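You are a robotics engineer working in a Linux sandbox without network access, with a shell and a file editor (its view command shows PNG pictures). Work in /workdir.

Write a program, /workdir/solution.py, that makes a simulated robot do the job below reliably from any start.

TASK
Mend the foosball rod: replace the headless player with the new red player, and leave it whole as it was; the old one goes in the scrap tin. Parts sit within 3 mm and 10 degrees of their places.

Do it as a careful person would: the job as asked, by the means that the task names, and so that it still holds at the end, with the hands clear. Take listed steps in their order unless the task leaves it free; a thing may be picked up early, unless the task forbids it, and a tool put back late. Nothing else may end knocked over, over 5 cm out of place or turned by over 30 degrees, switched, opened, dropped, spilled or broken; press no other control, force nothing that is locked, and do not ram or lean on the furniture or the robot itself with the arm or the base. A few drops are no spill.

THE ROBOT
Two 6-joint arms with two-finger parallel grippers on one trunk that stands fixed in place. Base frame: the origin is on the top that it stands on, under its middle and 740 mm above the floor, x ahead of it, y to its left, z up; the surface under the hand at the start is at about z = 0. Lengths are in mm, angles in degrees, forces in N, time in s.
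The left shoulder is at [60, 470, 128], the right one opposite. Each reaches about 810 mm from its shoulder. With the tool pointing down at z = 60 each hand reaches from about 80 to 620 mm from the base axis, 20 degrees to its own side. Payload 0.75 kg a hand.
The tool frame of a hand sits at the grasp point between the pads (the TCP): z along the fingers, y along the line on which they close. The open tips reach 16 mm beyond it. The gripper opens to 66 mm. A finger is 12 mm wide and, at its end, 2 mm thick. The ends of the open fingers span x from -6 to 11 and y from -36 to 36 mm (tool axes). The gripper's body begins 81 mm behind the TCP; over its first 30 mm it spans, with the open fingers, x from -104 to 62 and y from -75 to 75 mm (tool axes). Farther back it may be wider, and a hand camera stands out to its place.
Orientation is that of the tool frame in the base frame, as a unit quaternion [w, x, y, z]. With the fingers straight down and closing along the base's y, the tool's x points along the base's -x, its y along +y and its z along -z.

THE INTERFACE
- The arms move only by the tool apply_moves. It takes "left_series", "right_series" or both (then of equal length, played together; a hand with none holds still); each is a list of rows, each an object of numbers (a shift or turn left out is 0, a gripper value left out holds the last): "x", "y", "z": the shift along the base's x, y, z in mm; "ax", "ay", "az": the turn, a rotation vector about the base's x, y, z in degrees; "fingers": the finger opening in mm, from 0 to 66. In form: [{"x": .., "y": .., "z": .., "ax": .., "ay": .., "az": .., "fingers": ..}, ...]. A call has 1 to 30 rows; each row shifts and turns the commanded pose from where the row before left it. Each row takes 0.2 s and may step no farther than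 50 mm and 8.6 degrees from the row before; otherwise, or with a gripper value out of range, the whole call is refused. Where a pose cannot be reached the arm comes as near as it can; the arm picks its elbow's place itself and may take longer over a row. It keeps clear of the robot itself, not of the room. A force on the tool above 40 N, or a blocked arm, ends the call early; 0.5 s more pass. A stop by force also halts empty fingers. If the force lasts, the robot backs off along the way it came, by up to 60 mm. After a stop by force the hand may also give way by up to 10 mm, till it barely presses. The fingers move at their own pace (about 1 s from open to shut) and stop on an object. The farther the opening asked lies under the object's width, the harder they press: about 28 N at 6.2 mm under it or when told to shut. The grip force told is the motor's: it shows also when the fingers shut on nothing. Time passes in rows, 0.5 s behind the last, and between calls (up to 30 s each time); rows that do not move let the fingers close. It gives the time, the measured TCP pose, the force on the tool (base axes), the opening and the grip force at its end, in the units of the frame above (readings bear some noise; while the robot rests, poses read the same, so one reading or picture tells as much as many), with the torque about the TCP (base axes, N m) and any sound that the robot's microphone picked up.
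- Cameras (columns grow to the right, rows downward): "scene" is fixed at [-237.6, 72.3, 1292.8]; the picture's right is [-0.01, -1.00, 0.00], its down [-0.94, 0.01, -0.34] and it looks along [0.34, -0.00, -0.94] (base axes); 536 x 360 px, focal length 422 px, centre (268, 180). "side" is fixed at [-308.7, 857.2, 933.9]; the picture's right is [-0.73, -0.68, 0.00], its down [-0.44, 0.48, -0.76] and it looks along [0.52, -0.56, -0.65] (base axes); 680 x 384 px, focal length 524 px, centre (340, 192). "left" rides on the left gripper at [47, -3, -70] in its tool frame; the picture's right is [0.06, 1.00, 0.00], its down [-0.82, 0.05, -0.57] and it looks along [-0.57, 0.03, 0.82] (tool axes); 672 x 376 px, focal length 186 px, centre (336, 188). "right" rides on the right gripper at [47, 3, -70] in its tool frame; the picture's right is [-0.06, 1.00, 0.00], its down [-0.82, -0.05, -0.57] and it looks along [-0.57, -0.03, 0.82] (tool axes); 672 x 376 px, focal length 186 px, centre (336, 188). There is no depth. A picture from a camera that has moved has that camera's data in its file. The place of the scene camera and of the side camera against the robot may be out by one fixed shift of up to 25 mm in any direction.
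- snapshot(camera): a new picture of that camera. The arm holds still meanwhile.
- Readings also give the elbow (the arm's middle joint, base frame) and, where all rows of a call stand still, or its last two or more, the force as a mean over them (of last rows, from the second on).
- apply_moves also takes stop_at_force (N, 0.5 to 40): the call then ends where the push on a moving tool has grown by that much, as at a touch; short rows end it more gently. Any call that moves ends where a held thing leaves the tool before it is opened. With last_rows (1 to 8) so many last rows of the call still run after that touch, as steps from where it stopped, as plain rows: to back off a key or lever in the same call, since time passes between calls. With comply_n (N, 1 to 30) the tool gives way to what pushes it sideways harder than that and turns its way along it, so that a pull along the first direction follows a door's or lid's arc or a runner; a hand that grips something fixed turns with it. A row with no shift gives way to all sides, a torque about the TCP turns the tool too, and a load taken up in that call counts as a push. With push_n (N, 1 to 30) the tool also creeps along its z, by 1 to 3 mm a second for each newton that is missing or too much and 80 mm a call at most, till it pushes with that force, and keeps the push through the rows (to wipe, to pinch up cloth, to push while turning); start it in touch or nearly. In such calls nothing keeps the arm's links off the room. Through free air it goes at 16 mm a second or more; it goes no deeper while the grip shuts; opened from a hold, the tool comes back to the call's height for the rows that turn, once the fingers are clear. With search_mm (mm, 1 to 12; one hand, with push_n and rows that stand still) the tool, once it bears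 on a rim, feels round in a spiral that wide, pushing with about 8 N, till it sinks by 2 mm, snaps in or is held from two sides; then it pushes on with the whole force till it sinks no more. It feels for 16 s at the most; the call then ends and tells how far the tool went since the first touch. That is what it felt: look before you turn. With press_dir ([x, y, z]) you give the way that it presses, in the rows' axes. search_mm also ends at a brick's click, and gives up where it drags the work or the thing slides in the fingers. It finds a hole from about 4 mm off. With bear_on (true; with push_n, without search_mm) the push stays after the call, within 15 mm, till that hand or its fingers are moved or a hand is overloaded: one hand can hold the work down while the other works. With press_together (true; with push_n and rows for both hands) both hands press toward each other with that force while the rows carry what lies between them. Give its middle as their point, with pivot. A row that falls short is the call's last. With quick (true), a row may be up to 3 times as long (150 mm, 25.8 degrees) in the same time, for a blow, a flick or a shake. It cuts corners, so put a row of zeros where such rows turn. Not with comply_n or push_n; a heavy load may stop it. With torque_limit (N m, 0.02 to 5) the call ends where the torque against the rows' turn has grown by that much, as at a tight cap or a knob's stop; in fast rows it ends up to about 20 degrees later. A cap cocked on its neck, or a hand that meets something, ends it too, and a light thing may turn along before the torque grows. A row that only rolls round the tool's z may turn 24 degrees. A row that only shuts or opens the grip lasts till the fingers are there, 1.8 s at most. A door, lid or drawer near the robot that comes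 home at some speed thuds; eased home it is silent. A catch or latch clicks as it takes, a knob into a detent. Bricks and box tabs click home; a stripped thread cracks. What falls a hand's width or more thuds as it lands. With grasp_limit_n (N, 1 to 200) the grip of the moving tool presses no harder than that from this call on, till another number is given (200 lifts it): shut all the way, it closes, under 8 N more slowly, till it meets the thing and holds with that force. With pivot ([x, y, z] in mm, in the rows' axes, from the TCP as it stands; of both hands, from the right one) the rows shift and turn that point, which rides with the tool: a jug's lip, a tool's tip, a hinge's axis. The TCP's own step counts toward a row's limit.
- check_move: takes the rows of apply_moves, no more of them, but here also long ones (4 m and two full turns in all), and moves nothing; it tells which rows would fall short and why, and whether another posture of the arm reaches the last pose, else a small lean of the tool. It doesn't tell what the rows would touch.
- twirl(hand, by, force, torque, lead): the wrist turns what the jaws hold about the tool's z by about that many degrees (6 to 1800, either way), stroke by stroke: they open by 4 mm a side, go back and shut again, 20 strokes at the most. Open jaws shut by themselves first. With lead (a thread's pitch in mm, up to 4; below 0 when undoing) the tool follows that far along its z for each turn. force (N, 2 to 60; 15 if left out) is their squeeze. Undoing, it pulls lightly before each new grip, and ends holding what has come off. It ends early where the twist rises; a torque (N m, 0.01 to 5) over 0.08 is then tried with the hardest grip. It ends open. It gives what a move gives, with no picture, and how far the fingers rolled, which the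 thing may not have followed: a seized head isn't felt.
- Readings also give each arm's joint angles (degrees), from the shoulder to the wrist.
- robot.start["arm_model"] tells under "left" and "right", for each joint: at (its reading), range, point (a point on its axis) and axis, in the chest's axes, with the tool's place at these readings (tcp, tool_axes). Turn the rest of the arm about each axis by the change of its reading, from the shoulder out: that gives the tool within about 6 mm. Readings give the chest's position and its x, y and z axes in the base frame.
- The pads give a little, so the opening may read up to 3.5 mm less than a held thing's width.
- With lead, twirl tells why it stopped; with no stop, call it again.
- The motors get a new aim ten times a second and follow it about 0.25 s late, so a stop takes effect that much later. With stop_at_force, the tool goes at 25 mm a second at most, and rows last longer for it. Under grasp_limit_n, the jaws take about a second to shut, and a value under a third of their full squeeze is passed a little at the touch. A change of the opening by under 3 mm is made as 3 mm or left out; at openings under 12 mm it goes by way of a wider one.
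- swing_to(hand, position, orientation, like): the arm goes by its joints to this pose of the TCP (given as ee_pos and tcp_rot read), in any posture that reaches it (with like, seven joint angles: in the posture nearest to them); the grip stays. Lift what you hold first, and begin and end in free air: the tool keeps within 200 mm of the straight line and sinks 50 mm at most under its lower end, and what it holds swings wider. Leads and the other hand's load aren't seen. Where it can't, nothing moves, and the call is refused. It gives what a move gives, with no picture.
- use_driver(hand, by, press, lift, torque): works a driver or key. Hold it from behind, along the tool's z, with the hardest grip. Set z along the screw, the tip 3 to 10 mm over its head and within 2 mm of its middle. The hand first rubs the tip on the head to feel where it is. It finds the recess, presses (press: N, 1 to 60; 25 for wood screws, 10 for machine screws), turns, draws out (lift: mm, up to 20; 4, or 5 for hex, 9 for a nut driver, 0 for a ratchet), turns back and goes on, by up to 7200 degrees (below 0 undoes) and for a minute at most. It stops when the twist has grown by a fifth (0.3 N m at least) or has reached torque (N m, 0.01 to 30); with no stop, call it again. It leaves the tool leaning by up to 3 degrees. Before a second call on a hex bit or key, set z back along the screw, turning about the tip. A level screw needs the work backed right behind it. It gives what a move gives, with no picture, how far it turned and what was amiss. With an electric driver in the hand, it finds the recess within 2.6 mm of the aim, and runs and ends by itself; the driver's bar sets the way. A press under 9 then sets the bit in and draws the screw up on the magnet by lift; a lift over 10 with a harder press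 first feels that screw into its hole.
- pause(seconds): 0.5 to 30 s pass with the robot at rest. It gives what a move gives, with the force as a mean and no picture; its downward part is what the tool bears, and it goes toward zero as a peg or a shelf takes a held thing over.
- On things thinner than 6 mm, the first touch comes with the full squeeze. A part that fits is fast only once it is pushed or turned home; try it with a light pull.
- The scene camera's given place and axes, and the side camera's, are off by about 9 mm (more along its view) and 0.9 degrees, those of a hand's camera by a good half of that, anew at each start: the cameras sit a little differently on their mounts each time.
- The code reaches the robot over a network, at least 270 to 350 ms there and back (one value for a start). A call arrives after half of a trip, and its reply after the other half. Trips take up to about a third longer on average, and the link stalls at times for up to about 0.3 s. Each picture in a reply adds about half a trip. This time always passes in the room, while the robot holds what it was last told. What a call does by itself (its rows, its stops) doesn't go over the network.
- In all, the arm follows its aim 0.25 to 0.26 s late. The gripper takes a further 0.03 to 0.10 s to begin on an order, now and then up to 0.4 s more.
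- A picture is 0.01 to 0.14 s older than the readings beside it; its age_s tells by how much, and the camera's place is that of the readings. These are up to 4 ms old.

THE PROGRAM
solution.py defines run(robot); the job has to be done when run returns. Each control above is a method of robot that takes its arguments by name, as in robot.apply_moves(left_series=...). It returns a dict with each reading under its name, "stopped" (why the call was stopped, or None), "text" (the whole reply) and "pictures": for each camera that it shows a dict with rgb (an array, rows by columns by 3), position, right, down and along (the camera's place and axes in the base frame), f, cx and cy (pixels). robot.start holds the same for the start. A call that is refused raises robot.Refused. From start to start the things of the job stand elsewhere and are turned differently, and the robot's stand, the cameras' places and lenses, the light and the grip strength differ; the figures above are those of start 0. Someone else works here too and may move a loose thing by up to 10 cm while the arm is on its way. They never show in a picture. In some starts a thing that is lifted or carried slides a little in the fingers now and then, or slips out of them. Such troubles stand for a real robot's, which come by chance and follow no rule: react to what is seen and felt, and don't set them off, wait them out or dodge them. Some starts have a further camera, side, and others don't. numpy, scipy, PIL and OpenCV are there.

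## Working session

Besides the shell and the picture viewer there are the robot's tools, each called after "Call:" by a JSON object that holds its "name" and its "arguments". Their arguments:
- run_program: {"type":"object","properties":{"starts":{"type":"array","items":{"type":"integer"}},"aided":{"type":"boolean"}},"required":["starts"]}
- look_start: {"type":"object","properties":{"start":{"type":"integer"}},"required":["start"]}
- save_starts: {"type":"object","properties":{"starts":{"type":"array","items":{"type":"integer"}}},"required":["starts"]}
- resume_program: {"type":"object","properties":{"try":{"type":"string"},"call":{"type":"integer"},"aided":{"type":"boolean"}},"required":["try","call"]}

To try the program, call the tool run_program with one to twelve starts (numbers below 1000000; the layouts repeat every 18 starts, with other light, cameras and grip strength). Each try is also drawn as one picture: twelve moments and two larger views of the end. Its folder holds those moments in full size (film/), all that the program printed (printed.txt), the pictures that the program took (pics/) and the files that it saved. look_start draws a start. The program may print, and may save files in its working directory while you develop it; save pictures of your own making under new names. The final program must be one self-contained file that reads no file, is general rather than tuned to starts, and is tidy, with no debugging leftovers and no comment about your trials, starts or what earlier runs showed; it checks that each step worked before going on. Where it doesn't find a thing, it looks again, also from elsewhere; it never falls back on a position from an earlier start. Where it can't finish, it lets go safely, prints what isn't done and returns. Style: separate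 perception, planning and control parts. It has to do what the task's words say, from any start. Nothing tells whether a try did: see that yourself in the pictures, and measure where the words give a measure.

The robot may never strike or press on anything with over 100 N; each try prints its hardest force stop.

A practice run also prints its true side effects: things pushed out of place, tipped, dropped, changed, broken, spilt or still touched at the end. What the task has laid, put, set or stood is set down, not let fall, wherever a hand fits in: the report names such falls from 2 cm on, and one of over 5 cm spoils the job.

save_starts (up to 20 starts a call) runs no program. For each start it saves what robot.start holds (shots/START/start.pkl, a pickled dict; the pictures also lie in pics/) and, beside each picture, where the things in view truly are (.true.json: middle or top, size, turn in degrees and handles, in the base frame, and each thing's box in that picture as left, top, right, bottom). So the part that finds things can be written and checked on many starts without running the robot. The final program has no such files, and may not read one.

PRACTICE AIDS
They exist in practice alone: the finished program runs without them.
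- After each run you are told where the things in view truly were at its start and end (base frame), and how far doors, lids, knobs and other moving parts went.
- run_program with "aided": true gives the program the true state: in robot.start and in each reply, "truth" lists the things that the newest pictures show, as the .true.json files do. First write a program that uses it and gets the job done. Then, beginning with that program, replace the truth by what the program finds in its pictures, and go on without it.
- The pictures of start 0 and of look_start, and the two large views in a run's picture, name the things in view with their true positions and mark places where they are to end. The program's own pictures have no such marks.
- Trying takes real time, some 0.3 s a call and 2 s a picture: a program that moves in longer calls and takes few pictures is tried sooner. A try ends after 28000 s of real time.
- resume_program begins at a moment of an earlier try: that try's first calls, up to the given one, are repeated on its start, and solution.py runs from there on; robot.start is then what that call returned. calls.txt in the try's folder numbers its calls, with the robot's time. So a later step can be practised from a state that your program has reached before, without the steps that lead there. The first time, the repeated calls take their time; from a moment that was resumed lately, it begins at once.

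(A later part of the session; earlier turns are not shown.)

```bash
cd /workdir; cat src/d_world.py src/e_plan.py
```

```text
class Part:
    """One part. place is "rod", "loose" or "hand", or None while it is lost."""

    def __init__(self, name, kind, T, place):
        self.name, self.kind, self.pose, self.place = name, kind, T, place
        self.grip = self.in_hand = None  # how it was taken, and its pose in the tool's frame
        self.for_rod = kind is not HEADLESS
        self.doubtful = False  # whether it has only been seen from afar where it lies
        self.mirages = []  # spots at which something else looked like it
        self.failed_grips = 0

    def solids(self):
        return placed(self.kind.solids, self.pose)

    def middle(self):
        return apply(self.pose, self.kind.middle)

    def heights(self):
        """The heights of its lowest and its highest point."""
        z = apply(self.pose, self.kind.corners)[:, 2]
        return z.min(), z.max()


class Bench:
    """What is known of the things on the table."""

    CELL, CORNER, SHAPE = 10.0, np.array([-200.0, -800.0]), (95, 161)

    def __init__(self, stand):
        self.stand, self.tin = stand, None
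        self.stack = [Part(name, kind, raised(stand, seat), "rod") for name, kind, seat in STACK]
        self.new = Part("new player", PLAYER, stand, None)
        self.cells = lattice(*map(range, self.SHAPE), [0]) * self.CELL + [*self.CORNER, 0]
        self.bare, self.tall = np.zeros(self.SHAPE, bool), np.zeros((0, 3))
        self.taken = []  # spots that turned out not to be bare

    def move_stand(self, stand):
        self.stand = stand
        for part, (_, _, seat) in zip(self.stack, STACK):
            part.pose = raised(stand, seat)

    def parts(self, *places, but=None):
        return [part for part in [*self.stack, self.new] if part.place in places and part is not but]

    def solids(self, *places, but=None):
        return [solid for part in self.parts(*places, but=but) for solid in part.solids()]

    def held(self):
        return next(iter(self.parts("hand")), None)

    def rod(self, but=None):
        return placed(VICE, self.stand) + self.solids("rod", but=but)

    def from_rod(self, point):
        return apart(point, self.stand[:3, 3])

    def next_seat(self, but=None):
        """The height at which the next part sits on the rod."""
        return STACK[len(self.parts("rod", but=but))][2]

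    def in_tin(self, spot):
        return self.tin is not None and (np.abs(apply(inv(self.tin), spot)) < TIN)[:2].all()

    def ground(self, spot):
        """The point on the table, the tin's floor or the vice's plate under a spot."""
        on_plate = (np.abs(apply(inv(self.stand), spot)) < PLATE)[:2].all()
        return np.r_[spot[:2], TIN_FLOOR if self.in_tin(spot) else PLATE[2] if on_plate else 0.0]

    def obstacles(self, but=None):
        points = [apply(self.stand, VICE_SKIN), self.tall]
        points += [apply(part.pose, part.kind.skin) for part in self.parts("rod", "loose", but=but)]
        return np.vstack(points + ([] if self.tin is None else [apply(self.tin, TIN_RIM)]))

    def chart(self, views):
        """Notes where the table is bare, and takes large pale things on it for tall ones."""
        pale = np.zeros(self.SHAPE, bool)
        for view in views:
            near = np.linalg.norm(self.cells - view.pose[:3, 3], axis=1) < 800
            shown = (near & view.shows(self.cells, view.fingers + self.rod())).reshape(self.SHAPE)
            pixels = view.project(self.cells).reshape(*self.SHAPE, 2)
            self.bare |= shown & (sample(view.mask("wood"), pixels) > 0.9)
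            pale |= shown & (sample(view.mask("white"), pixels) > 0.5)
        known = [np.linalg.norm(self.cells - spot, axis=1) < 130 for spot in (self.tin[:3, 3], np.zeros(3))]
        tall = np.uint8(pale & ~self.bare & ~np.any(known, axis=0).reshape(self.SHAPE))
        tall = cv2.morphologyEx(tall, cv2.MORPH_CLOSE, np.ones((3, 3), np.uint8))
        tall = cv2.morphologyEx(tall, cv2.MORPH_OPEN, np.ones((6, 6), np.uint8))
        edge = self.cells[(tall > cv2.erode(tall, np.ones((3, 3), np.uint8))).ravel()][::3]
        self.tall = (edge[:, None] + np.arange(10, 280, 30)[:, None] * UP).reshape(-1, 3)

    def bare_share(self, spot, radius):
        return self.bare.ravel()[np.linalg.norm(self.cells[:, :2] - spot[:2], axis=1) < radius].mean()


class Eye:
    """Keeps the bench and a hand's true pose up to date with that hand's camera."""

    def __init__(self, robot, arm, calibration, bench):
        self.robot, self.arm, self.calibration, self.bench = robot, arm, calibration, bench
        self.first = View(robot.start["pictures"][arm.side])
        self.told = inv(arm.pose) @ self.first.pose
        self.mount, self.mount_quality = fit_mount(self.first, self.told, arm.gap)
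        self.first.reading = arm.pose, arm.q, arm.gap

    def snapshot(self):
        view = View(self.robot.snapshot(camera=self.arm.side)["pictures"][self.arm.side])
        self.arm.locate(view.pose @ inv(self.told))
        view.reading = self.arm.pose, self.arm.q, self.arm.gap
        if self.mount_quality < 0.75 and self.arm.gap > 60:
            self.mount, self.mount_quality = fit_mount(view, self.told, self.arm.gap)
        return self.place_camera(view)

    def place_camera(self, view):
        read, q, gap = view.reading
        view.hand = self.calibration.true(read, q)
        view.pose, view.fingers = view.hand @ self.mount, placed(fingers_at(gap), view.hand)
        for part in self.bench.parts("hand"):
            part.pose = view.hand @ part.in_hand
        return view

    def around(self, view, but=None):
        """The known solids in a picture, besides the stand and the tin."""
        return view.fingers + TRUNK + self.bench.solids("hand", "loose", but=but)

    def known(self, view, but=None):
        """All known solids in a picture."""
        tin = [] if self.bench.tin is None else placed(TIN_SHEETS, self.bench.tin)
        return self.around(view, but) + self.bench.rod(but) + tin

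    def look(self, rough=False):
        view = self.snapshot()
        view.anchored = self.anchor(view, rough) or not rough and self.anchor(view, True)
        return view

    def anchor(self, view, rough):
        """Learns the hand's true pose from how the picture shows the vice and the rod."""
        rod, others, frame = self.bench.rod(), self.around(view), pose(view.hand[:3, 3])
        if not view.shows(apply(self.bench.stand, [[0, 0, 7.5], [0, 0, 90]]), view.fingers).any():
            return False
        slide = Sketch(view, rod, others).slide(frame, (5, 5, 4, 3, 3, 3), 8) if rough else np.eye(4)
        slack = (8, 8, 6, 3, 3, 3) if rough else (3, 3, 3, 1, 1, 1)
        fit = Fit(view, placed(rod, slide), slide @ frame, slack, others, (8, 6, 4, 3, 2, 2))
        if fit.quality < (0.7 if rough else 0.6) or fit.count < 80:
            return False
        self.calibration.learn(*view.reading[:2], inv(fit.motion @ slide) @ view.hand, fit.information)
        self.place_camera(view)
        return True

    def meet_stand(self, view, first):
        """Starts the calibration on the stand, if the picture shows it. The first eye says where that is."""
        bench = self.bench
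        yaws = range(0, 360, 45) if first else heading(bench.stand[:3, 0]) + np.array([0, 15, -15])
        seen = spot_stand(view, placed(bench.rod(), inv(bench.stand)), yaws, view.fingers)
        if seen is None or seen.quality < 0.6:
            return False
        if first:
            bench.move_stand(pose(apply(seen.pose, ROD_TOP * UP) * [1, 1, 0], spin(heading(seen.pose[:3, 0]))))
        self.calibration.restart(bench.stand[:3, 3])
        self.calibration.learn(*view.reading[:2], bench.stand @ inv(seen.pose) @ view.hand, 0.3 * np.eye(6))
        if not self.anchor(self.place_camera(view), False):
            self.calibration.restart(bench.stand[:3, 3])
        return bool(self.calibration.sights)

    def see_held(self, view, part, just_taken=False):
        """Measures how a part sits in the fingers, in which it may have slid."""
        kind, others, guess = part.kind, self.known(view, part), view.hand @ part.in_hand
        solids, twist = kind.pinched(self.arm.gap), 0.01 if kind.round else 0.7
        frame = pose(apply(view.hand, PINCH * UP), view.hand[:3, :3])
        slack = (1.2, 0.7, 0.7, 0.2, 0.4, twist) if just_taken else (1.0, 0.7, 1.2, 0.2, 1.2, twist)
        seen = Sighting(view, solids, guess, frame, slack, others)
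        for slide in (4, 9):
            if seen.quality < 0.7:
                spread = (slide, 0.5, slide, 0.1, 2.5 * slide, 0.1)
                again = Sighting(view, solids, guess, frame, (3, 0.7, 3, 0.5, 5, twist), others, spread)
                seen = again if again.merit > seen.merit + 0.08 else seen
        if seen.quality < 0.35:
            return False
        part.pose, part.in_hand = seen.pose, inv(view.hand) @ seen.pose
        return True

    def see_on_rod(self, view, part, heights):
        """Looks for a part on the rod at about these heights."""
        others, kind = self.known(view, part), part.kind
        guess = likeliest(view, kind.solids, [raised(self.bench.stand, z) for z in heights], others)
        slack = (0.7, 0.7, 2, 0.3, 0.3, 0.01 if kind.round else 4)
        seen = Sighting(view, kind.solids, guess, guess, slack, others)
        if seen.quality < 0.45 or seen.body < 0.7:
            return False
        part.pose, part.place, part.doubtful = seen.pose, "rod", False
        return True

    def see_topmost(self, view, part):
        """Looks for a part on the rod, above the others."""
        return self.see_on_rod(view, part, np.arange(self.bench.next_seat(part), ROD_TOP - 4, 6))

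    def see_in_place(self, view, part):
        """Looks for a loose part where it was."""
        others = self.known(view, part)
        for rough in (False, True):
            seen = spot_lying(view, part.kind, part.pose, others, rough)
            if seen.merit > 0.72:
                part.pose = seen.pose
                return True
        return False

    def see_anywhere(self, views, part):
        """Looks for a loose part all over these pictures, preferring what is near its last place."""
        def middle(seen):
            return apply(seen.pose, part.kind.middle)

        sightings = [seen for view in views
                     for seen in spot_parts(view, part.kind, self.known(view, part), self.bench.ground)
                     if all(apart(middle(seen), mirage) > 15 for mirage in part.mirages)]
        if sightings:
            part.pose = max(sightings, key=lambda seen: seen.merit - apart(middle(seen), part.middle()) / 2000).pose
            part.place, part.doubtful, part.failed_grips = "loose", True, 0
        return bool(sightings)

    def sees_bare(self, view, T, kind):
        """Whether the table is bare under and round a part at pose T, as far as the picture shows."""
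        middle, radius = apply(T, kind.corners.mean(axis=0)) * [1, 1, 0], 22 if kind.round else 58
        points = middle + lattice(*[np.arange(-radius, radius, 3)] * 2, [0])
        outside = np.abs(apply(inv(T), points) - kind.box.mean(axis=0)) - np.ptp(kind.box, axis=0) / 2
        points = points[(outside.max(axis=1) < 10) & view.shows(points, self.known(view))]
        return len(points) < 10 or sample(view.mask("wood"), view.project(points)[None]).mean() > 0.8

    def see_tin(self, views):
        sightings = [spot_tin(view, self.around(view) + self.bench.rod(), self.bench.tin) for view in views]
        seen = best_of(filter(None, sightings), 0.66)
        if seen:
            self.bench.tin = seen.pose
        return seen is not None

    def hints(self, spot):
        """Rough places at which the fixed cameras show what spot(view, others) looks for."""
        bench, places = self.bench, []
        for camera in ("scene", "side"):
            if camera in self.robot.start["pictures"]:
                view = View(self.robot.snapshot(camera=camera)["pictures"][camera])
                stand = spot_stand(view, placed(bench.rod(), inv(bench.stand)), [heading(bench.stand[:3, 0])])
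                if stand and apart(stand.pose[:3, 3], bench.stand[:3, 3]) < 80:
                    view.pose = shifted(view.pose, (bench.stand[:3, 3] - stand.pose[:3, 3]) * [1, 1, 0])
                others = TRUNK + bench.rod() + bench.solids("loose")
                places += [seen.pose[:3, 3] for seen in spot(view, others) if seen]
        return places


# ======================================================================
# Planning
# ======================================================================

PALM = np.array([[(-21, -76, -111), (21, 76, -81)], [(21, -25, -100), (62, 25, -74)],
                 [(-40, -27, -145), (20, 27, -92)], [(-106, -30, -148), (-52, 30, -103)],
                 [(-36, -36, -236), (36, 36, -138)]], float)
PALM_CORNERS = np.vstack([lattice(*box.T) for box in PALM])
HOVER = 55.0  # from how high over its place the hand comes down to the table


def hand_boxes(gap):
    """The hand as boxes in the tool's frame, each a low and a high corner."""
    finger = [(6, 5, 2, TIP), (11, 11, -14, 2), (19, 21, -36, -14), (26, 29, -81, -36)]
    return np.vstack([PALM, [np.sort([(-x, side * gap / 2, low), (x, side * (gap / 2 + y), high)], axis=0)
                             for x, y, low, high in finger for side in (-1, 1)]])


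def lowest_finger(T, gap):
    return min(apply(T, (WEDGE + [0, gap / 2, 0]) * [1, side, 1])[:, 2].min() for side in (-1, 1))


def from_boxes(points, boxes):
    out = np.abs(points[:, None] - boxes.mean(axis=1)) - (boxes[:, 1] - boxes[:, 0]) / 2
    return np.linalg.norm(np.maximum(out, 0), axis=2).min(axis=1)


def from_segment(points, a, b):
    along = np.clip((points - a) @ (b - a) / ((b - a) @ (b - a)), 0, 1)
    return np.linalg.norm(points - a - along[:, None] * (b - a), axis=1)


class Space:
    """Tells how much room the arm has among the things, at one opening and with one load."""

    def __init__(self, kin, obstacles, gap, held=None):
        self.kin, self.obstacles, self.boxes, self.held = kin, obstacles, hand_boxes(gap), held
        x, y, _ = kin.shoulder
        plate = [(x + 85 * np.cos(a), y + 85 * np.sin(a), 0, 18) for a in np.arange(24) * np.pi / 12]
        column = [(x, y, z, 52) for z in range(20, 140, 25)]
        mast = [(0, 0, z, 52 if z < 110 else 26) for z in range(20, 620, 25)]
        self.own = np.array(plate + column + mast, float)

    def room(self, T, q):
        shoulder, elbow, wrist = self.kin.chain(q)[2][[1, 2, 4]]
        links = min(from_segment(self.obstacles, *link).min() for link in ((shoulder, elbow), (elbow, wrist))) - 42
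        near = self.obstacles[np.linalg.norm(self.obstacles - apply(T, -100 * UP), axis=1) < 215]
        balls = np.vstack([np.c_[near, np.ones(len(near))], self.own,
                           np.c_[np.linspace(shoulder, elbow, 8), np.full(8, 28.0)]])
        points = apply(inv(T), balls[:, :3])
        distance = from_boxes(points, self.boxes)
        if self.held is not None:
            load = from_boxes(apply(inv(self.held.in_hand), points), self.held.kind.box[None])
            distance = np.minimum(distance, load)
        return min(links, (distance - balls[:, 3]).min(), apply(T, PALM_CORNERS)[:, 2].min(), 60.0)

    def room_at(self, T):
        q = self.kin.solve(T)
        return -1.0 if q is None else self.room(T, q)

    def room_down_to(self, T):
        """The least room on the way along the fingers down to pose T."""
        least = 60.0
        for share in (0, 1, 0.3, 0.6):
            least = min(least, self.room_at(backed(T, share * HOVER)))
            if least <= 0:
                break
        return least

    def route(self, start, q_start, goal):
        """Joint angles, the last for pose goal, between which the arm can sweep freely."""
        q_goal = self.kin.solve(goal)
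        if q_goal is None or self.room(goal, q_goal) <= 0:
            raise NoWay("a pose is out of the arm's reach")
        ends = [(start[:3, 3], self.room(start, q_start)), (goal[:3, 3], self.room(goal, q_goal))]
        floor = min(start[2, 3], goal[2, 3], 85) - 3

        def free(a, b, slope):
            for q in np.linspace(a, b, int(self.way(a, b) / 14) + 2):
                T = self.kin.forward(q)
                need = min(28, *(room - 2 + slope * norm(T[:3, 3] - end) for end, room in ends))
                if T[2, 3] < floor or self.room(T, q) < need:
                    return False
            return True

        if free(q_start, q_goal, 0.25):
            return [q_goal]
        nodes = np.array([q_start, q_goal])
        for spread, slope in ((110, 0.25), (220, 0.25), (160, 0.1), (300, 0.03)):
            nodes = np.array([*nodes, *self.stopovers(q_start, q_goal, spread)])
            chain = self.shortest(nodes, partial(free, slope=slope))
            if chain:
                return list(nodes[chain[1:]])
        raise NoWay("there is no free way for the arm")

    def shortest(self, nodes, free):
        """The shortest chain of free sweeps from the first of these postures to the second, or None."""
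        cost, checked = self.way(nodes[:, None], nodes) + 40, set()
        for _ in range(4 * len(nodes)):
            before = dijkstra(cost, indices=1, return_predecessors=True)[1]
            if before[0] < 0:
                break
            chain = [0]
            while chain[-1] != 1:
                chain.append(before[chain[-1]])
            for i, j in zip(chain, chain[1:]):
                if (i, j) not in checked and not free(nodes[i], nodes[j]):
                    cost[i, j] = cost[j, i] = np.inf
                    break
                checked.add((i, j))
            else:
                return chain
        return None

    @staticmethod
    def way(a, b):
        """About how far the hand moves between two sets of joint angles."""
        return np.linalg.norm((a - b) * [7, 7, 6, 3, 3, 2], axis=-1)

    def stopovers(self, q_start, q_goal, spread):
        """Roomy postures above, beside and between the two ends of a way."""
        poses = [at_height(self.kin.forward(q), z) for q in (q_start, q_goal) for z in RANDOM.uniform(100, 330, 5)]
        for share in np.clip(RANDOM.uniform(-0.6, 1.6, 70), 0, 1):
            T = self.kin.forward(q_start + share * (q_goal - q_start))
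            rise = (345 - T[2, 3]) * RANDOM.uniform() ** (spread / 110)
            straighten = turn_between(T[:3, 2], -UP) * RANDOM.uniform()
            poses.append(stepped(T, np.r_[RANDOM.uniform(-spread, spread, 2), rise, straighten]))
        postures = [(T, self.kin.solve(T)) for T in poses]
        return [q for T, q in postures if q is not None and self.room(T, q) > 22]


class Grip:
    """A way to take a part at a point. With a twist, the closing fingers turn the part by that much."""

    def __init__(self, part, point, axes, width, spare=22.0, twist=0.0):
        self.width, self.gap, self.twist = width, width + spare + abs(twist) / 2, twist
        self.pose = pose(point, spin(twist) @ axes) @ pose(-PINCH * UP)
        self.on_part = inv(part.pose) @ self.pose
        self.across = part.pose[:3, :3].T @ axes[:, 1]

    def closed(self, H):
        """The pose H of the part in the hand, once the fingers have centred and straightened it."""
        pinch = apply(H @ self.on_part, PINCH * UP)
        turn = rot(turn_between(H[:3, :3] @ self.across, [0, 1, 0]))
        return pose(pinch * [1, 0, 1], turn) @ pose(-pinch) @ H


def slant(kind, bore):
    """The angle by which a hand has to lean for a part to stand upright, if its bore lies so in the tool's frame."""
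    angle = norm(turn_between(bore, -UP))
    return min(angle, 180 - angle) if kind.reversible else angle


class Planner:
    """Chooses grips, places and lookouts for one arm."""

    def __init__(self, kin, bench):
        self.kin, self.bench = kin, bench

    def space(self, gap, but=None):
        return Space(self.kin, self.bench.obstacles(but), gap, None if but else self.bench.held())

    def outward(self, spot):
        return heading(spot - self.kin.shoulder)

    def distance(self, spot):
        return apart(spot, self.kin.shoulder)

    def facing(self):
        """The hand's yaw for work on the rod."""
        yaw = heading(self.bench.stand[:3, 0])
        return yaw if abs(wrap(yaw - self.outward(self.bench.stand[:3, 3]))) < 90 else wrap(yaw + 180)

    def over_rod(self, T):
        """Pose T, raised so far that the palm stays over the end of the rod."""
        end = apply(self.bench.stand, lattice((-4, 4), (-4, 4), (ROD_TOP - 20, ROD_TOP)))
        while from_boxes(apply(inv(T), end), PALM).min() < 2:
            T = raised(T, 0.5)
        return T

    def at_rod(self, part, z):
        """The pose of the hand that holds a part on the rod's axis at height z."""
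        place, hand = raised(self.bench.stand, z), inv(part.in_hand)
        turn = self.facing() + 90 - heading((place @ hand)[:3, 1]) if part.kind.round else 0
        return place @ pose(R=spin(turn)) @ hand

    def suits_rod(self, kind, H):
        """Whether a part that has pose H in the hand can go on the rod without a new grip."""
        yaw = heading((self.bench.stand @ inv(H))[:3, 1]) - 90
        return slant(kind, H[:3, 2]) < 10 and (kind.round or abs(wrap(yaw - self.facing())) < 45)

    # ---- Taking

    def grip_options(self, part):
        """All ways to take a loose part."""
        kind, bore, middle = part.kind, part.pose[:3, 2], part.middle()
        if abs(bore[2]) > 0.7:
            point = np.r_[middle[:2], part.heights()[0] + kind.pinch]
            yaws = self.facing() + np.arange(0, 360, 30) if kind.round else heading(part.pose[:3, 0]) + np.r_[0, 180]
            return [Grip(part, point, tool_axes(yaw, lean), kind.width, twist=twist) for yaw in yaws
                    for lean in (0, 15, -15, 28, -28, 42, -38) for twist in ([0] if kind.round else [0, 20, -20])]
        if kind.round:
            return [Grip(part, middle, tool_axes(heading(bore) + turn, lean), kind.width)
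                    for turn in (0, 180) for lean in (45, 38, -38, -30, 20, 0)]
        yaws = heading(part.pose[:3, 0]) + np.r_[0, 180]
        grips = [Grip(part, middle, tool_axes(yaw, lean), kind.height) for yaw in yaws for lean in (0, 25, -25)]
        if kind is PLAYER:
            head = apply(part.pose, HEAD)
            grips += [Grip(part, head, tool_axes(yaw, 0, roll), 18.4, 10) for yaw in yaws for roll in (12, -12)]
        return grips

    def awkwardness(self, part, grip):
        H = inv(grip.on_part)
        tilt = slant(part.kind, H[:3, 2]) if part.for_rod else norm(turn_between(grip.pose[:3, 2], -UP))
        yaw = wrap(heading(grip.pose[:3, 1]) - 90 - self.outward(part.middle()))
        regrasp = part.for_rod and not self.suits_rod(part.kind, grip.closed(H))
        return 10 * regrasp + tilt / 4 + abs(yaw) / 35 + abs(grip.twist) / 2.5

    def grips(self, part, limit=np.inf):
        """The grips for a part that have room and are less awkward than limit, the handiest first."""
        if part.place == "rod":
            grip = Grip(part, apply(part.pose, part.kind.pinch * UP), tool_axes(self.facing()), part.kind.width)
            grip.pose = self.over_rod(grip.pose)
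            return [grip] if self.kin.solve(at_height(grip.pose, ROD_TOP + 50)) is not None else []
        options = [(self.awkwardness(part, grip), grip) for grip in self.grip_options(part)]
        floor, ranked = part.heights()[0], []
        for cost, grip in sorted(options, key=lambda option: option[0]):
            if cost < limit and lowest_finger(grip.pose, grip.gap) > floor + 1:
                room = self.space(grip.gap, but=part).room_down_to(grip.pose)
                if room > 4:
                    ranked.append((cost + 2 * max(0.0, 14 - room), grip))
                    ranked.sort(key=lambda entry: entry[0])
                    limit = min(limit, ranked[0][0] + 4)
        return [grip for cost, grip in ranked if cost < limit]

    # ---- Setting down

    def stances(self, part):
        """Leans of the hand at which a held part comes to rest when let go: upright first, if it is for the rod."""
        kind, R = part.kind, part.in_hand[:3, :3]
        turns = [turn_between(up, -UP) for up in kind.ups(R, -UP)]
        for turn in turns if part.for_rod else sorted(turns, key=norm):
            for shortfall in (0, 8, 15, 22, 28):
                lean = rot(turn * max(0.0, 1 - shortfall / max(norm(turn), 1e-9)))
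                T = kind.resting(np.zeros(3), tool_axes(0) @ lean @ R) @ inv(part.in_hand)
                if T[2, 2] < -0.6 and lowest_finger(T, part.grip.gap) > 0.5 and apply(T, PALM_CORNERS)[:, 2].min() > 13:
                    yield lean
                    break

    def spots(self, part, taker, near):
        """Bare spots on the table near the vice and near a point, handy for this arm and the taker, the best first."""
        bench, vice = self.bench, self.bench.stand[:3, 3]
        loose = [other.middle() for other in bench.parts("loose")]
        shunned = [(other, 105) for other in loose] + [(np.zeros(3), 200), (self.kin.shoulder, 200)]
        if taker is self:
            shunned.append(((vice + bench.tin[:3, 3]) / 2, 140))  # kept for handing over

        def cost(spot):
            crowding = sum(max(0.0, radius - apart(spot, other)) for other, radius in shunned) + max(0.0, -spot[0])
            stretch = max(abs(planner.distance(spot) - 360) for planner in (self, taker))
            way = (bench.from_rod(spot) + apart(spot, near)) / 2
            return way + stretch + 1.5 * crowding + 150 * (1 - bench.bare_share(spot, 110))

        spots = [vice + [x, y, 0] for x, y in lattice(*[range(-300, 301, 25)] * 2) if 100 < np.hypot(x, y) < 300]
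        spots = [spot for spot in spots if bench.bare_share(spot, 35 if part.kind.round else 65) > 0.95
                 and max(self.distance(spot), taker.distance(spot)) < 570
                 and all(apart(spot, other) > 60 for other in bench.taken + loose)]
        return sorted(spots, key=cost)[:40]

    def parkings(self, part, taker, near):
        """Poses at which to let a held part go on the table, such that the taker gets a good grip on it."""
        kind, space, spots, tried = part.kind, self.space(part.grip.gap), self.spots(part, taker, near), []
        turns = sorted(range(-150, 181, 30), key=abs)
        for lean in self.stances(part):
            for (least, limit), spot, turn in itertools.product(((24, 3), (12, 9), (8, np.inf)), spots, turns):
                R = tool_axes(self.facing() + turn) @ lean @ part.in_hand[:3, :3]
                T, lying = kind.resting(spot, R), part.for_rod and R[2, 2] < 0.7
                if (all(apart(spot, other) > 60 for other in tried) and space.room_down_to(T @ inv(part.in_hand)) > least
                        and taker.grips(Part(part.name, kind, kind.settled(spot, R), "loose"), limit + 22 * lying)):
                    tried.append(spot)
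                    yield T

    def scrapping(self, part):
        """The pose at which to let a held part go on the floor of the tin."""
        kind, space, tin = part.kind, self.space(part.grip.gap), self.bench.tin
        lean, options = next(self.stances(part), np.eye(3)), []
        for turn, x in itertools.product(range(-90, 91, 15), (0, -15, 15)):
            R = tool_axes(self.outward(tin[:3, 3]) + turn) @ lean @ part.in_hand[:3, :3]
            T = kind.resting(apply(tin, [x, 0, TIN_FLOOR]) - R @ (kind.box.mean(axis=0) - kind.middle) * [1, 1, 0], R)
            options.append((min(space.room_down_to(T @ inv(part.in_hand)), 16) - abs(turn) / 45 - abs(x) / 10, T))
        merit, T = max(options, key=lambda option: option[0])
        if merit < 4:
            raise Setback("the hand finds no room at the scrap tin")
        return T

    # ---- Looking

    def lookout(self, target, yaws, heights):
        """A pose from which the camera looks down on target, or None."""
        space, outward = self.space(66), self.outward(target)
        for back, yaw, z in itertools.product((30, 110, 200, 280), yaws, heights):
            for way in (yaw, yaw + np.clip(wrap(outward - yaw), -40, 40)):
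                T = pose([*(target - spin(way) @ [back, 0, 0])[:2], z], tool_axes(yaw))
                if back < z + 100 and space.room_at(T) > 25:
                    return T
        return None

    def lookouts(self, targets, heights, turns=(0,)):
        """Lookouts on these places, from each of these sides."""
        for target, turn in itertools.product(targets, turns):
            T = self.lookout(target, self.outward(target) + turn + np.array([0, 30, -30, 70, -70]), heights)
            if T is not None:
                yield T

    def all_over(self):
        """Places that cover the table within reach."""
        inward = -np.sign(self.kin.shoulder[1])
        fans = ((270, (100, 55, 10)), (480, (-15, 15, 45, 75, 100)))
        return [self.kin.shoulder + spin(inward * angle) @ [out, 0, 0] for out, angles in fans for angle in angles]
```

```bash
cd /workdir; cat src/f_control.py
```

```text
# ======================================================================
# Control
# ======================================================================

class Friction:
    """Learns by how much each joint stays behind its aim, as it rises and as it falls."""

    USUAL = np.array([[0.2, 0.3, 0.1, 0.4, 0.5, 0.3], [-0.2, -1.8, -1.0, -0.4, -0.2, -0.3]])
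    SPREAD = np.array([0.15, 0.7, 0.6, 0.25, 0.3, 0.2])
    NOISE = np.array([0.12, 0.15, 0.15, 0.2, 0.17, 0.2])

    def __init__(self):
        self.notes = [np.zeros((0, 6)) for _ in range(6)]

    @staticmethod
    def place(q):
        return q[[1, 2, 4]] / 30.0

    def learn(self, q, way, lag, run):
        for j in np.flatnonzero(way):
            usual = self.USUAL[int(way[j] < 0), j]
            note = [*self.place(q), way[j], lag[j] - usual, self.NOISE[j] * (1 if run[j] > 0.6 else 1.8)]
            self.notes[j] = np.vstack([self.notes[j][-59:], note])

    def lead(self, q):
        lead = self.USUAL.copy()
        for j, notes in enumerate(self.notes):
            asked = np.array([[*self.place(q), way] for way in (1, -1)])
            both = np.vstack([asked, notes[:, :4]])
            near = np.exp(-0.5 * ((both[:, None, :3] - both[:, :3]) ** 2).sum(axis=2))
            K = self.SPREAD[j] ** 2 * (0.5 + 0.5 * near) * (0.7 + 0.3 * np.outer(both[:, 3], both[:, 3]))
            if len(notes):
                lead[:, j] += K[:2, 2:] @ np.linalg.solve(K[2:, 2:] + np.diag(notes[:, 5] ** 2), notes[:, 4])
        return lead


class Arm:
    """Moves one arm in the frame of its own readings, with each joint's aim leading by its friction."""

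    STICKS = np.array([0.0, 0.0, 0.0, 0.4, 0.2, 0.6])

    def __init__(self, robot, side):
        self.robot, self.side = robot, side
        start = robot.start
        chest = pose(start["chest position"], np.array(start["chest axes"]).T)
        self.kin, self.friction = Kinematics(start["arm_model"][side], chest), Friction()
        self.sounds = ""
        self.note(start)
        self.aim = self.pose.copy()

    def note(self, reply):
        w, x, y, z = reply[self.side + "_tcp_rot"]
        self.gap = reply[self.side + "_finger_gap"]
        self.force = np.array(reply[self.side + "_wrist_force"])
        self.sounds += str(reply.get("heard") or "")
        self.q = np.array(reply[self.side + "_joint angles"])[Kinematics.JOINTS]
        self.locate(pose(reply[self.side + "_ee_pos"], Rotation.from_quat([x, y, z, w]).as_matrix()))

    def locate(self, T):
        self.pose = T
        q = self.kin.inverse(T, self.q)
        if q is not None:
            self.q = q

    def send(self, aims, fingers=None, rest=0, **options):
        """Plays a series of aims, a row each."""
        rows = []
        for aim in aims:
            step = step_between(self.aim, aim)
            count = max(1, int(np.ceil(max(norm(step[:3]) / 49, norm(step[3:]) / 8.4))))
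            rows += [dict(zip(("x", "y", "z", "ax", "ay", "az"), map(float, step / count))) for _ in range(count)]
            self.aim = aim
        rows += [{"x": 0.0} for _ in range(rest)]
        if fingers is not None:
            rows[0]["fingers"] = float(fingers)
        for first in range(0, len(rows), 30):
            reply = self.robot.apply_moves(**{self.side + "_series": rows[first:first + 30]}, **options)
            self.note(reply)
            if reply["stopped"]:
                self.aim, self.friction = self.pose.copy(), Friction()
                raise Setback(f"the arm stopped: {reply['stopped']}")

    def follow(self, path, learn=True, **options):
        """Runs through the joint angles of path, one set a row."""
        q_aim = self.kin.inverse(self.aim, self.q)
        q_aim = self.q.copy() if q_aim is None else q_aim
        leads = np.linspace(self.friction.lead(path[0]), self.friction.lead(path[-1]), len(path))
        last, way, run, aims = self.q.copy(), np.zeros(6), np.zeros(6), []
        for q, lead in zip(path, leads):
            change = q - last
            moves = (np.abs(change) > 0.04) | (change * way > 0)
            run = np.where(moves, np.abs(change) + run * (change * way > 0), run)
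            way, last = np.where(moves, np.sign(change), way), np.where(moves, q, last)
            q_aim = np.where(moves, q + np.where(way > 0, lead[0], lead[1]), q_aim)
            aims.append(self.kin.forward(q_aim))
        self.send(aims, rest=1, **options)
        if learn:
            self.friction.learn(self.q, way, q_aim - self.q, run)

    @staticmethod
    def shares(rows, ease):
        """The shares of a way that is so many rows long at which its rows end."""
        ends = [rows - left for left in ((0.6, 0.2) if ease else ()) if left < 0.7 * rows] + [rows]
        return np.r_[np.linspace(0, ends[0], int(np.ceil(ends[0])) + 1)[1:-1], ends] / rows

    def line(self, goal, pace, **options):
        """Goes straight to a pose, at most pace mm a row. Wrist joints that would only stick are left alone."""
        step, q, path = step_between(self.pose, goal), self.q, []
        poses = [stepped(self.pose, step * share)
                 for share in self.shares(max(norm(step[:3]) / pace, norm(step[3:]) / 7, 0.01), pace > 6)]
        for T in poses:
            q = self.kin.inverse(T, q)
            if q is None or self.kin.margin(q) < 1:
                raise NoWay("a pose is out of the arm's reach")
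            path.append(q)
        idle = np.abs(np.array(path) - self.q).max(axis=0) < self.STICKS
        for q, T in zip(path, poses):
            q[idle] = self.q[idle]
            now, J, _ = self.kin.chain(q)
            q[:3] += np.linalg.solve(J[:3, :3], T[:3, 3] - now[:3, 3])
        self.follow(path, **options)

    def sweep(self, postures, **options):
        """Goes by its joints through these postures, slowing at each."""
        path, last = [], self.q
        for q in postures:
            poses = [self.kin.forward(between) for between in np.linspace(last, q, 9)]
            steps = np.array([step_between(a, b) for a, b in zip(poses, poses[1:])])
            rows = 8 * (np.linalg.norm(steps.reshape(-1, 2, 3), axis=2) / [38, 7.5]).max()
            path += [last + (q - last) * share for share in self.shares(max(rows, 0.01), True)]
            last = q
        self.follow(path, **options)


class Hand:
    """Moves the hand in the true frame."""

    def __init__(self, arm, calibration, planner):
        self.arm, self.calibration, self.planner, self.bench = arm, calibration, planner, planner.bench

    def pose(self):
        return self.calibration.true(self.arm.pose, self.arm.q)

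    def miss(self, goal):
        return self.pose()[:3, 3] - goal[:3, 3]

    def move(self, goal, pace=20.0, **options):
        options.setdefault("learn", not self.threaded())
        self.arm.line(self.calibration.reading(goal, self.arm.q)[0], pace, **options)

    def travel(self, goal, fingers=None):
        """Goes to a pose by a free way."""
        kin, start = self.arm.kin, self.pose()
        q = kin.inverse(start, self.arm.q)
        route = self.planner.space(max(self.arm.gap, fingers or 0)).route(start, self.arm.q if q is None else q, goal)
        self.arm.sweep([self.calibration.reading(kin.forward(q), q)[1] for q in route], fingers=fingers)

    def threaded(self):
        """Whether the hand holds a part that is on the rod."""
        held = self.bench.held()
        if held is None:
            return False
        mouth = (self.pose() @ held.in_hand)[:3, 3]
        return self.bench.from_rod(mouth) < 8 and mouth[2] < ROD_TOP

    def rise(self):
        """Draws back till fingers and load are over the rod, or over the parts on the table."""
        now, held = self.pose(), self.bench.held()
        tips = apply(now, TIP * UP)
        lowest = tips[2] if held is None else apply(now @ held.in_hand, held.kind.corners)[:, 2].min()
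        at_rod = self.bench.from_rod(tips) < 30
        height = (ROD_TOP + (22 if held else 30) if at_rod else HOVER) - lowest
        if height < 8:
            return
        goal, pace = (raised if at_rod else backed)(now, height), 12 if self.threaded() else 20
        for extra in (0, 15, 30):
            self.move(raised(goal, extra), pace)
            if self.miss(goal)[2] > -12:
                return
        raise Setback("the hand is stuck")

    def touch_down(self, goal, deepest):
        """Lowers the hand to a pose, and below it till it bears on something."""
        self.move(raised(goal, 7), 14)
        for z in np.r_[2.0, np.arange(-1.5, -deepest - 0.1, -2.5)]:
            self.move(raised(goal, z), 4, learn=False)
            if z < 0 and self.miss(goal)[2] - z > 1.8:
                break

    def press(self, top, steps, sound):
        """Presses straight down on what it touches at pose top, harder at each step, till it hears this sound."""
        for step in steps:
            if sound in self.arm.sounds or self.miss(top)[2] < -8:
                break
            drift = self.miss(top) * [1, 1, 0]
            self.arm.send([shifted(self.arm.aim, -step * UP - 0.5 * drift)], rest=1)

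    def fingers(self, gap, squeeze=200.0):
        self.arm.send([], fingers=gap, rest=3, grasp_limit_n=squeeze)

    def holds(self):
        return self.arm.gap > 10.5
```

```bash
cd /workdir; cat src/g_job.py
```

```text
# ======================================================================
# The job
# ======================================================================

class Worker:
    """One arm with its camera, and the steps that it can do."""

    HIGH, MIDDLE, LOW = (320, 290), (220, 290, 170), (130, 170, 230, 290)  # heights of lookouts

    def __init__(self, robot, side, bench):
        self.bench, self.arm = bench, Arm(robot, side)
        self.calibration = Calibration(self.arm.kin)
        self.eye = Eye(robot, self.arm, self.calibration, bench)
        self.planner = Planner(self.arm.kin, bench)
        self.hand = Hand(self.arm, self.calibration, self.planner)
        self.home, self.opening = pose(self.arm.kin.shoulder + [230, 0, 195], tool_axes(0)), 66.0

    def reach(self, goal):
        """Goes to a pose if there is a way, and tells whether there is. Empty fingers open."""
        try:
            self.hand.travel(goal, fingers=None if self.bench.held() else 66)
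        except NoWay:
            return False
        return True

    def go_home(self):
        if not any(self.reach(shifted(self.home, shift)) for shift in ([0, 0, 0], [-40, -60, 0], [-40, 60, 0])):
            raise Setback("the arm finds no way home")

    # ---- Looking for things

    def visit(self, lookouts):
        """Stops at each of these lookouts that the arm can get to."""
        return (lookout for lookout in lookouts if lookout is not None and self.reach(lookout))

    def find_stand(self, guesses, first):
        """Looks at the stand from several sides, which calibrates the hand. Returns the pictures."""
        planner, eye, lower = self.planner, self.eye, () if first else (230, 170)
        lookouts = itertools.chain(planner.lookouts(guesses, self.HIGH + lower, (0, 40, -40)),
                                   planner.lookouts(planner.all_over(), self.HIGH))
        for _ in self.visit(lookouts):
            views = [eye.snapshot()]
            if eye.meet_stand(views[0], first):
                lookouts = (planner.lookout(self.bench.stand[:3, 3], [planner.facing() + turn], (z, 290, 230, 170))
                            for turn, z in ((-45, 300), (90, 320), (45, 295), (0, 285)))
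                views += [eye.look(rough=True) for _ in self.visit(lookouts)]
                if sum(view.anchored for view in views[1:]) >= 2:
                    return views
                self.calibration.restart(self.bench.stand[:3, 3])
        raise Trouble("the rod is nowhere to be seen")

    def roam(self, last, spot):
        """Stops at lookouts round a place, where the fixed cameras hint at what spot finds, and all over."""
        planner = self.planner
        yield from self.visit(planner.lookouts(last, self.MIDDLE, (0, 80, -80)))
        self.go_home()
        yield from self.visit(planner.lookouts(self.eye.hints(spot)[:4], self.MIDDLE))
        yield from self.visit(planner.lookouts(planner.all_over(), self.MIDDLE))

    def find_tin(self):
        last = [] if self.bench.tin is None else [self.bench.tin[:3, 3]]
        stops = self.roam(last, lambda view, others: [spot_tin(view, others)])
        return any(self.eye.see_tin([self.eye.look()]) for _ in stops)

    def find(self, part):
        """Looks for a lost part, on the rod too if it was lost there."""
        eye, bench, last = self.eye, self.bench, part.middle()
        by_rod, part.place = bench.from_rod(last) < 50, None
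        lookouts = self.planner.lookouts([bench.stand[:3, 3]] if by_rod else [], self.HIGH[::-1], (-20, 50))
        stops = self.roam([last], lambda view, others: spot_parts(view, part.kind, others, bench.ground))
        for _ in itertools.chain(self.visit(lookouts), stops):
            view = eye.look()
            if by_rod and view.anchored and eye.see_topmost(view, part) or eye.see_anywhere([view], part):
                return True
        return False

    def examine(self, part):
        """Looks from close by at a part that was seen from afar."""
        spot = part.middle()
        for _ in self.visit(self.planner.lookouts([spot], self.LOW, (0, 60))):
            if self.eye.see_anywhere([self.eye.look()], part) and apart(part.middle(), spot) < 30:
                part.doubtful = False
                return
        part.mirages.append(spot)
        if apart(part.middle(), spot) < 30:
            part.place = None

    # ---- Taking and letting go

    def take(self, part, grip):
        """Closes the fingers on a part."""
        hand, eye, kind = self.hand, self.eye, part.kind
        on_rod, planned, tips = part.place == "rod", part.pose, apply(grip.pose, TIP * UP)[2]

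        def aim(first=False):
            view = eye.look()
            seen = eye.see_on_rod(view, part, [planned[2, 3]]) if on_rod else eye.see_in_place(view, part)
            if not seen and (first or not on_rod and eye.sees_bare(view, part.pose, kind)):
                part.place = None
                raise Setback("it is not where it was")
            change = step_between(planned, part.pose)
            if norm(change[:3]) > 14 or norm(change[3:]) > 12:
                raise Setback("it has moved")
            return grip.pose if on_rod else part.pose @ grip.on_part

        self.opening = grip.gap
        part.failed_grips += 1
        hand.travel(backed(grip.pose, (ROD_TOP + 30 if on_rod else HOVER) - tips), fingers=grip.gap)
        goal = aim(first=True)
        if not on_rod:
            hand.move(backed(goal, part.heights()[1] + 5 - tips), 12)
            goal = aim()
        hand.move(goal, 12 if on_rod else 6)
        goal = aim()
        if norm(hand.miss(goal)) > 2.5:
            hand.move(goal, 4)
        if norm(hand.miss(goal)) > 4:
            raise Setback("the fingers do not get round it")
        in_hand = grip.closed(inv(hand.pose()) @ part.pose)
        if kind.reversible and in_hand[2, 2] > 0:
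            in_hand = in_hand @ pose(kind.height * UP, rot([180, 0, 0]))
        hand.fingers(0, 7.0 if kind.soft and not on_rod else 200.0)
        if not (-10 if kind.soft else -3.5) < self.arm.gap - grip.width < 1.5:
            raise Setback("the fingers have missed it")
        part.grip, part.in_hand, part.place, part.failed_grips = grip, in_hand, "hand", 0
        eye.see_held(eye.snapshot(), part, just_taken=True)

    def check_held(self, view, part):
        """Makes sure that a part is still held, and tells whether the picture shows how."""
        if not self.hand.holds():
            raise Setback("it has slipped out")
        return self.eye.see_held(view, part)

    def lift(self, part):
        self.hand.rise()
        seen = self.check_held(self.eye.look(), part)
        self.hand.rise()
        return seen

    def let_go(self, part):
        self.hand.fingers(self.opening)
        part.pose, part.place = self.hand.pose() @ part.in_hand, None
        self.hand.rise()

    def recover(self):
        """Finds out whether something is still held, and gets the hand into free air."""
        self.arm.send([], rest=2)
        held = self.bench.held()
        if held and not self.hand.holds():
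            self.let_go(held)
        elif not held:
            self.hand.fingers(self.opening)
        self.hand.rise()

    # ---- Delivering: each of these tells whether the part has got there

    def set_down(self, part, T):
        self.hand.touch_down(T @ inv(part.in_hand), 10)
        self.let_go(part)
        part.pose, part.place = part.kind.settled(self.bench.ground(part.middle()), part.pose[:3, :3]), "loose"
        return self.eye.see_in_place(self.eye.look(), part) or self.find(part)

    def lower(self, part):
        """Lets the held part go on whatever lies right under it."""
        over_rod = self.bench.from_rod(part.middle()) < 20
        ground = self.bench.next_seat() if over_rod else self.bench.ground(part.middle())[2]
        with suppress(Setback):
            goal = self.planner.over_rod(raised(self.hand.pose(), ground - part.heights()[0]))
            self.hand.move(goal, 5, stop_at_force=12)
        self.let_go(part)

    def park(self, part, taker=None):
        """Stands the held part on the table, for this arm or another to take again."""
        self.lift(part)
        for T in itertools.islice(self.planner.parkings(part, (taker or self).planner, part.middle()), 8):
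            if self.reach(backed(T @ inv(part.in_hand), HOVER)):
                view = self.eye.look()
                self.check_held(view, part)
                if self.eye.sees_bare(view, T, part.kind):
                    return self.set_down(part, T) and part.place == "loose"
                self.bench.taken.append(T[:3, 3])
        raise Trouble(f"there is no room on the table for the {part.name}")

    def scrap(self, part):
        """Sets the held part down in the tin."""
        hand, eye, bench = self.hand, self.eye, self.bench
        self.lift(part)
        for height in (130, HOVER):
            T, tin = self.planner.scrapping(part), bench.tin
            hand.travel(backed(T @ inv(part.in_hand), height))
            view = eye.look()
            self.check_held(view, part)
            if not eye.see_tin([view]) and height > HOVER and not self.find_tin():
                raise Trouble("the scrap tin is nowhere to be seen")
        if apart(tin[:3, 3], bench.tin[:3, 3]) > 8:
            raise Setback("the tin has moved")
        found = self.set_down(part, T)
        for _ in self.visit(self.planner.lookouts([bench.tin[:3, 3]], self.LOW)):
            if eye.see_tin([eye.look()]):
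                break
        return found and bench.in_tin(part.middle())

    def fit(self, part):
        """Threads the held part on the rod and lowers it to its seat."""
        hand, eye, planner, seat = self.hand, self.eye, self.planner, self.bench.next_seat()
        self.arm.sounds = ""
        if not hand.threaded():
            if not (self.lift(part) and planner.suits_rod(part.kind, part.in_hand)):
                self.park(part)
                return False
            self.thread(part)
        goal = planner.over_rod(planner.at_rod(part, seat))
        hand.touch_down(goal, 1.5 + goal[2, 3] - planner.over_rod(raised(goal, -5))[2, 3])
        self.let_go(part)
        found = eye.see_topmost(eye.look(), part) or self.find(part)
        return found and part.place == "rod" and part.pose[2, 3] < seat + (8 if part.kind is CAP else 3)

    def thread(self, part):
        """Gets the end of the rod into the bore of the held part."""
        hand, eye, planner = self.hand, self.eye, self.planner
        hand.travel(planner.at_rod(part, ROD_TOP + 24))
        for attempt, (x, y) in enumerate([(0, 0), (0, 0), (0, 0), (1.2, 0), (-1.2, 0), (0, 1.2), (0, -1.2)]):
            if not (self.check_held(eye.look(), part) and planner.suits_rod(part.kind, part.in_hand)):
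                raise Setback("it has slid in the fingers")
            end = shifted(planner.at_rod(part, ROD_TOP), [x, y, 0])
            for z in (14, 8, 3):
                hand.move(raised(end, z), 4)
            if apart((hand.pose() @ part.in_hand)[:3, 3], (end @ part.in_hand)[:3, 3]) < min(1.4 + 0.3 * attempt, 2.2):
                for z in (-2, -5, -8):
                    hand.move(raised(end, z), 3, learn=False)
                    if hand.miss(end)[2] - z > 4:
                        break
                self.check_held(eye.snapshot(), part)
                if part.pose[2, 3] < ROD_TOP - 5 and self.bench.from_rod(part.pose[:3, 3]) < 5:
                    return
            hand.move(raised(end, 24), 8)
        raise Setback("it does not go on the rod")

    # ---- Finishing

    def press_home(self, cap):
        """Presses on the cap with the fingertips, and tells whether it has snapped on."""
        hand = self.hand
        if "snap" not in self.arm.sounds:
            place = raised(self.bench.stand, cap.pose[2, 3] + cap.kind.height)[:3, 3]
            top = pose(place, tool_axes(self.planner.facing())) @ pose(-TIP * UP)
            hand.travel(raised(top, 22), fingers=8)
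            self.eye.look()
            for z in (10, 4, 0):
                hand.move(raised(top, z), 4, learn=z > 0)
            hand.press(top, [3] * 15, "snap")
            hand.move(raised(top, 25), learn=False)
        return "snap" in self.arm.sounds

    def inspect(self):
        """Tells whether the rod looks whole."""
        lookouts = self.planner.lookouts([self.bench.stand[:3, 3]], self.HIGH, (30, -50, 70))
        return any(self.eye.look().anchored for _ in self.visit(lookouts))


class Job:
    """Strips the rod down to the headless player, scraps that, and builds the rod up with the new one."""

    def __init__(self, robot):
        sightings = [spot_stand(View(picture), WHOLE_ROD) for picture in robot.start["pictures"].values()]
        self.guesses = [seen.pose for seen in sorted(filter(None, sightings), key=lambda seen: -seen.merit)]
        bench = self.bench = Bench(self.guesses[0] if self.guesses else pose(-1000 * UP))
        self.workers = [Worker(robot, side, bench) for side in ("left", "right")]
        self.main = self.active = self.nearest(bench.stand[:3, 3])

        old = next(part for part in bench.stack if part.kind is HEADLESS)
        above = bench.stack[bench.stack.index(old) + 1:]
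        self.steps = [
            ("find the rod, the tin and the new player", self.survey),
            *((f"take the {part.name} off", partial(self.bring, part, Worker.park)) for part in reversed(above)),
            ("put the headless player in the tin", partial(self.bring, old, Worker.scrap)),
            *((f"put the {part.name} on", partial(self.bring, part, Worker.fit)) for part in [bench.new, *above]),
            ("press the cap home", lambda: self.use(self.main).press_home(above[-1])),
            ("check the rod", lambda: self.use(self.main).inspect())]

    def do(self):
        while self.steps:
            self.persist(*self.steps[0])
            self.steps.pop(0)

    def persist(self, name, step, attempts=14):
        """Repeats a step till it says that it is done, and gets the hand clear after each setback."""
        shaken = False
        for _ in range(attempts):
            try:
                if shaken:
                    self.active.recover()
                shaken = False
                if step():
                    return
            except Setback as setback:
                print(f"Trying again to {name}, as {setback}.")
                shaken = True
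        raise Trouble(f"the tries to {name} keep failing")

    def nearest(self, spot):
        return min(self.workers, key=lambda worker: worker.planner.distance(spot))

    def both(self, first):
        return sorted(self.workers, key=lambda worker: worker is not first)

    def use(self, worker):
        """Gets a worker ready, and the other one out of its way."""
        if worker is not self.active:
            self.active.go_home()
            self.active = worker
        if not worker.calibration.sights:
            worker.find_stand([self.bench.stand[:3, 3]], first=False)
        return worker

    def survey(self):
        bench, main = self.bench, self.main
        views = main.find_stand([guess[:3, 3] for guess in self.guesses], first=True)
        bench.move_stand(main.calibration.recentre() @ bench.stand)
        views = [main.eye.place_camera(view) for view in (*views, main.eye.first)]
        if not (main.eye.see_tin(views[:-1]) or any(self.use(worker).find_tin() for worker in self.both(main))):
            raise Trouble("the scrap tin is nowhere to be seen")
        bench.chart(views)
        main.eye.see_anywhere(views, bench.new)
        self.locate(bench.new, main)
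        return True

    def locate(self, part, worker):
        """Makes sure of where a part is, with this worker's camera if it reaches there."""
        for _ in range(10):
            if part.place is None:
                if not any(self.use(seeker).find(part) for seeker in self.both(self.active)):
                    break
            elif part.doubtful:
                spot = part.middle()
                self.use(worker if worker.planner.distance(spot) < 620 else self.nearest(spot)).examine(part)
            else:
                return
        raise Trouble(f"the {part.name} is nowhere to be seen")

    def bring(self, part, deliver):
        """Takes a part and delivers it. What only the other arm can reach, that one hands over on the table."""
        worker = self.main if part.for_rod else self.nearest(self.bench.tin[:3, 3])
        if part.place != "hand":
            self.locate(part, worker)
            takers = self.both(worker if part.place == "loose" else self.main)
            options = ((taker, grip) for taker in takers for grip in taker.planner.grips(part)[:4])
            options = list(itertools.islice(options, part.failed_grips + 1))
            if not options:
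                if not part.for_rod and self.bench.in_tin(part.middle()):
                    return True
                raise Trouble(f"no hand has room to take the {part.name}")
            taker, grip = options[part.failed_grips % len(options)]
            self.use(taker).take(part, grip)
        if self.active is worker:
            return deliver(worker, part)
        self.active.park(part, worker)
        return False

    def withdraw(self):
        """Sets down what is still held, and takes the hand away."""
        worker, held = self.active, self.bench.held
        with suppress(Trouble):
            self.persist("set the held part down", lambda: not held() or worker.park(held()), attempts=3)
        with suppress(Setback):
            if held():
                worker.lower(held())
        with suppress(Setback):
            worker.hand.rise()
            worker.go_home()


def run(robot):
    job = Job(robot)
    try:
        job.do()
    except (Trouble, robot.Refused) as trouble:
        print(f"Stopped, as {trouble}. Not done: {'; '.join(name for name, _ in job.steps)}.")
    job.withdraw()
```

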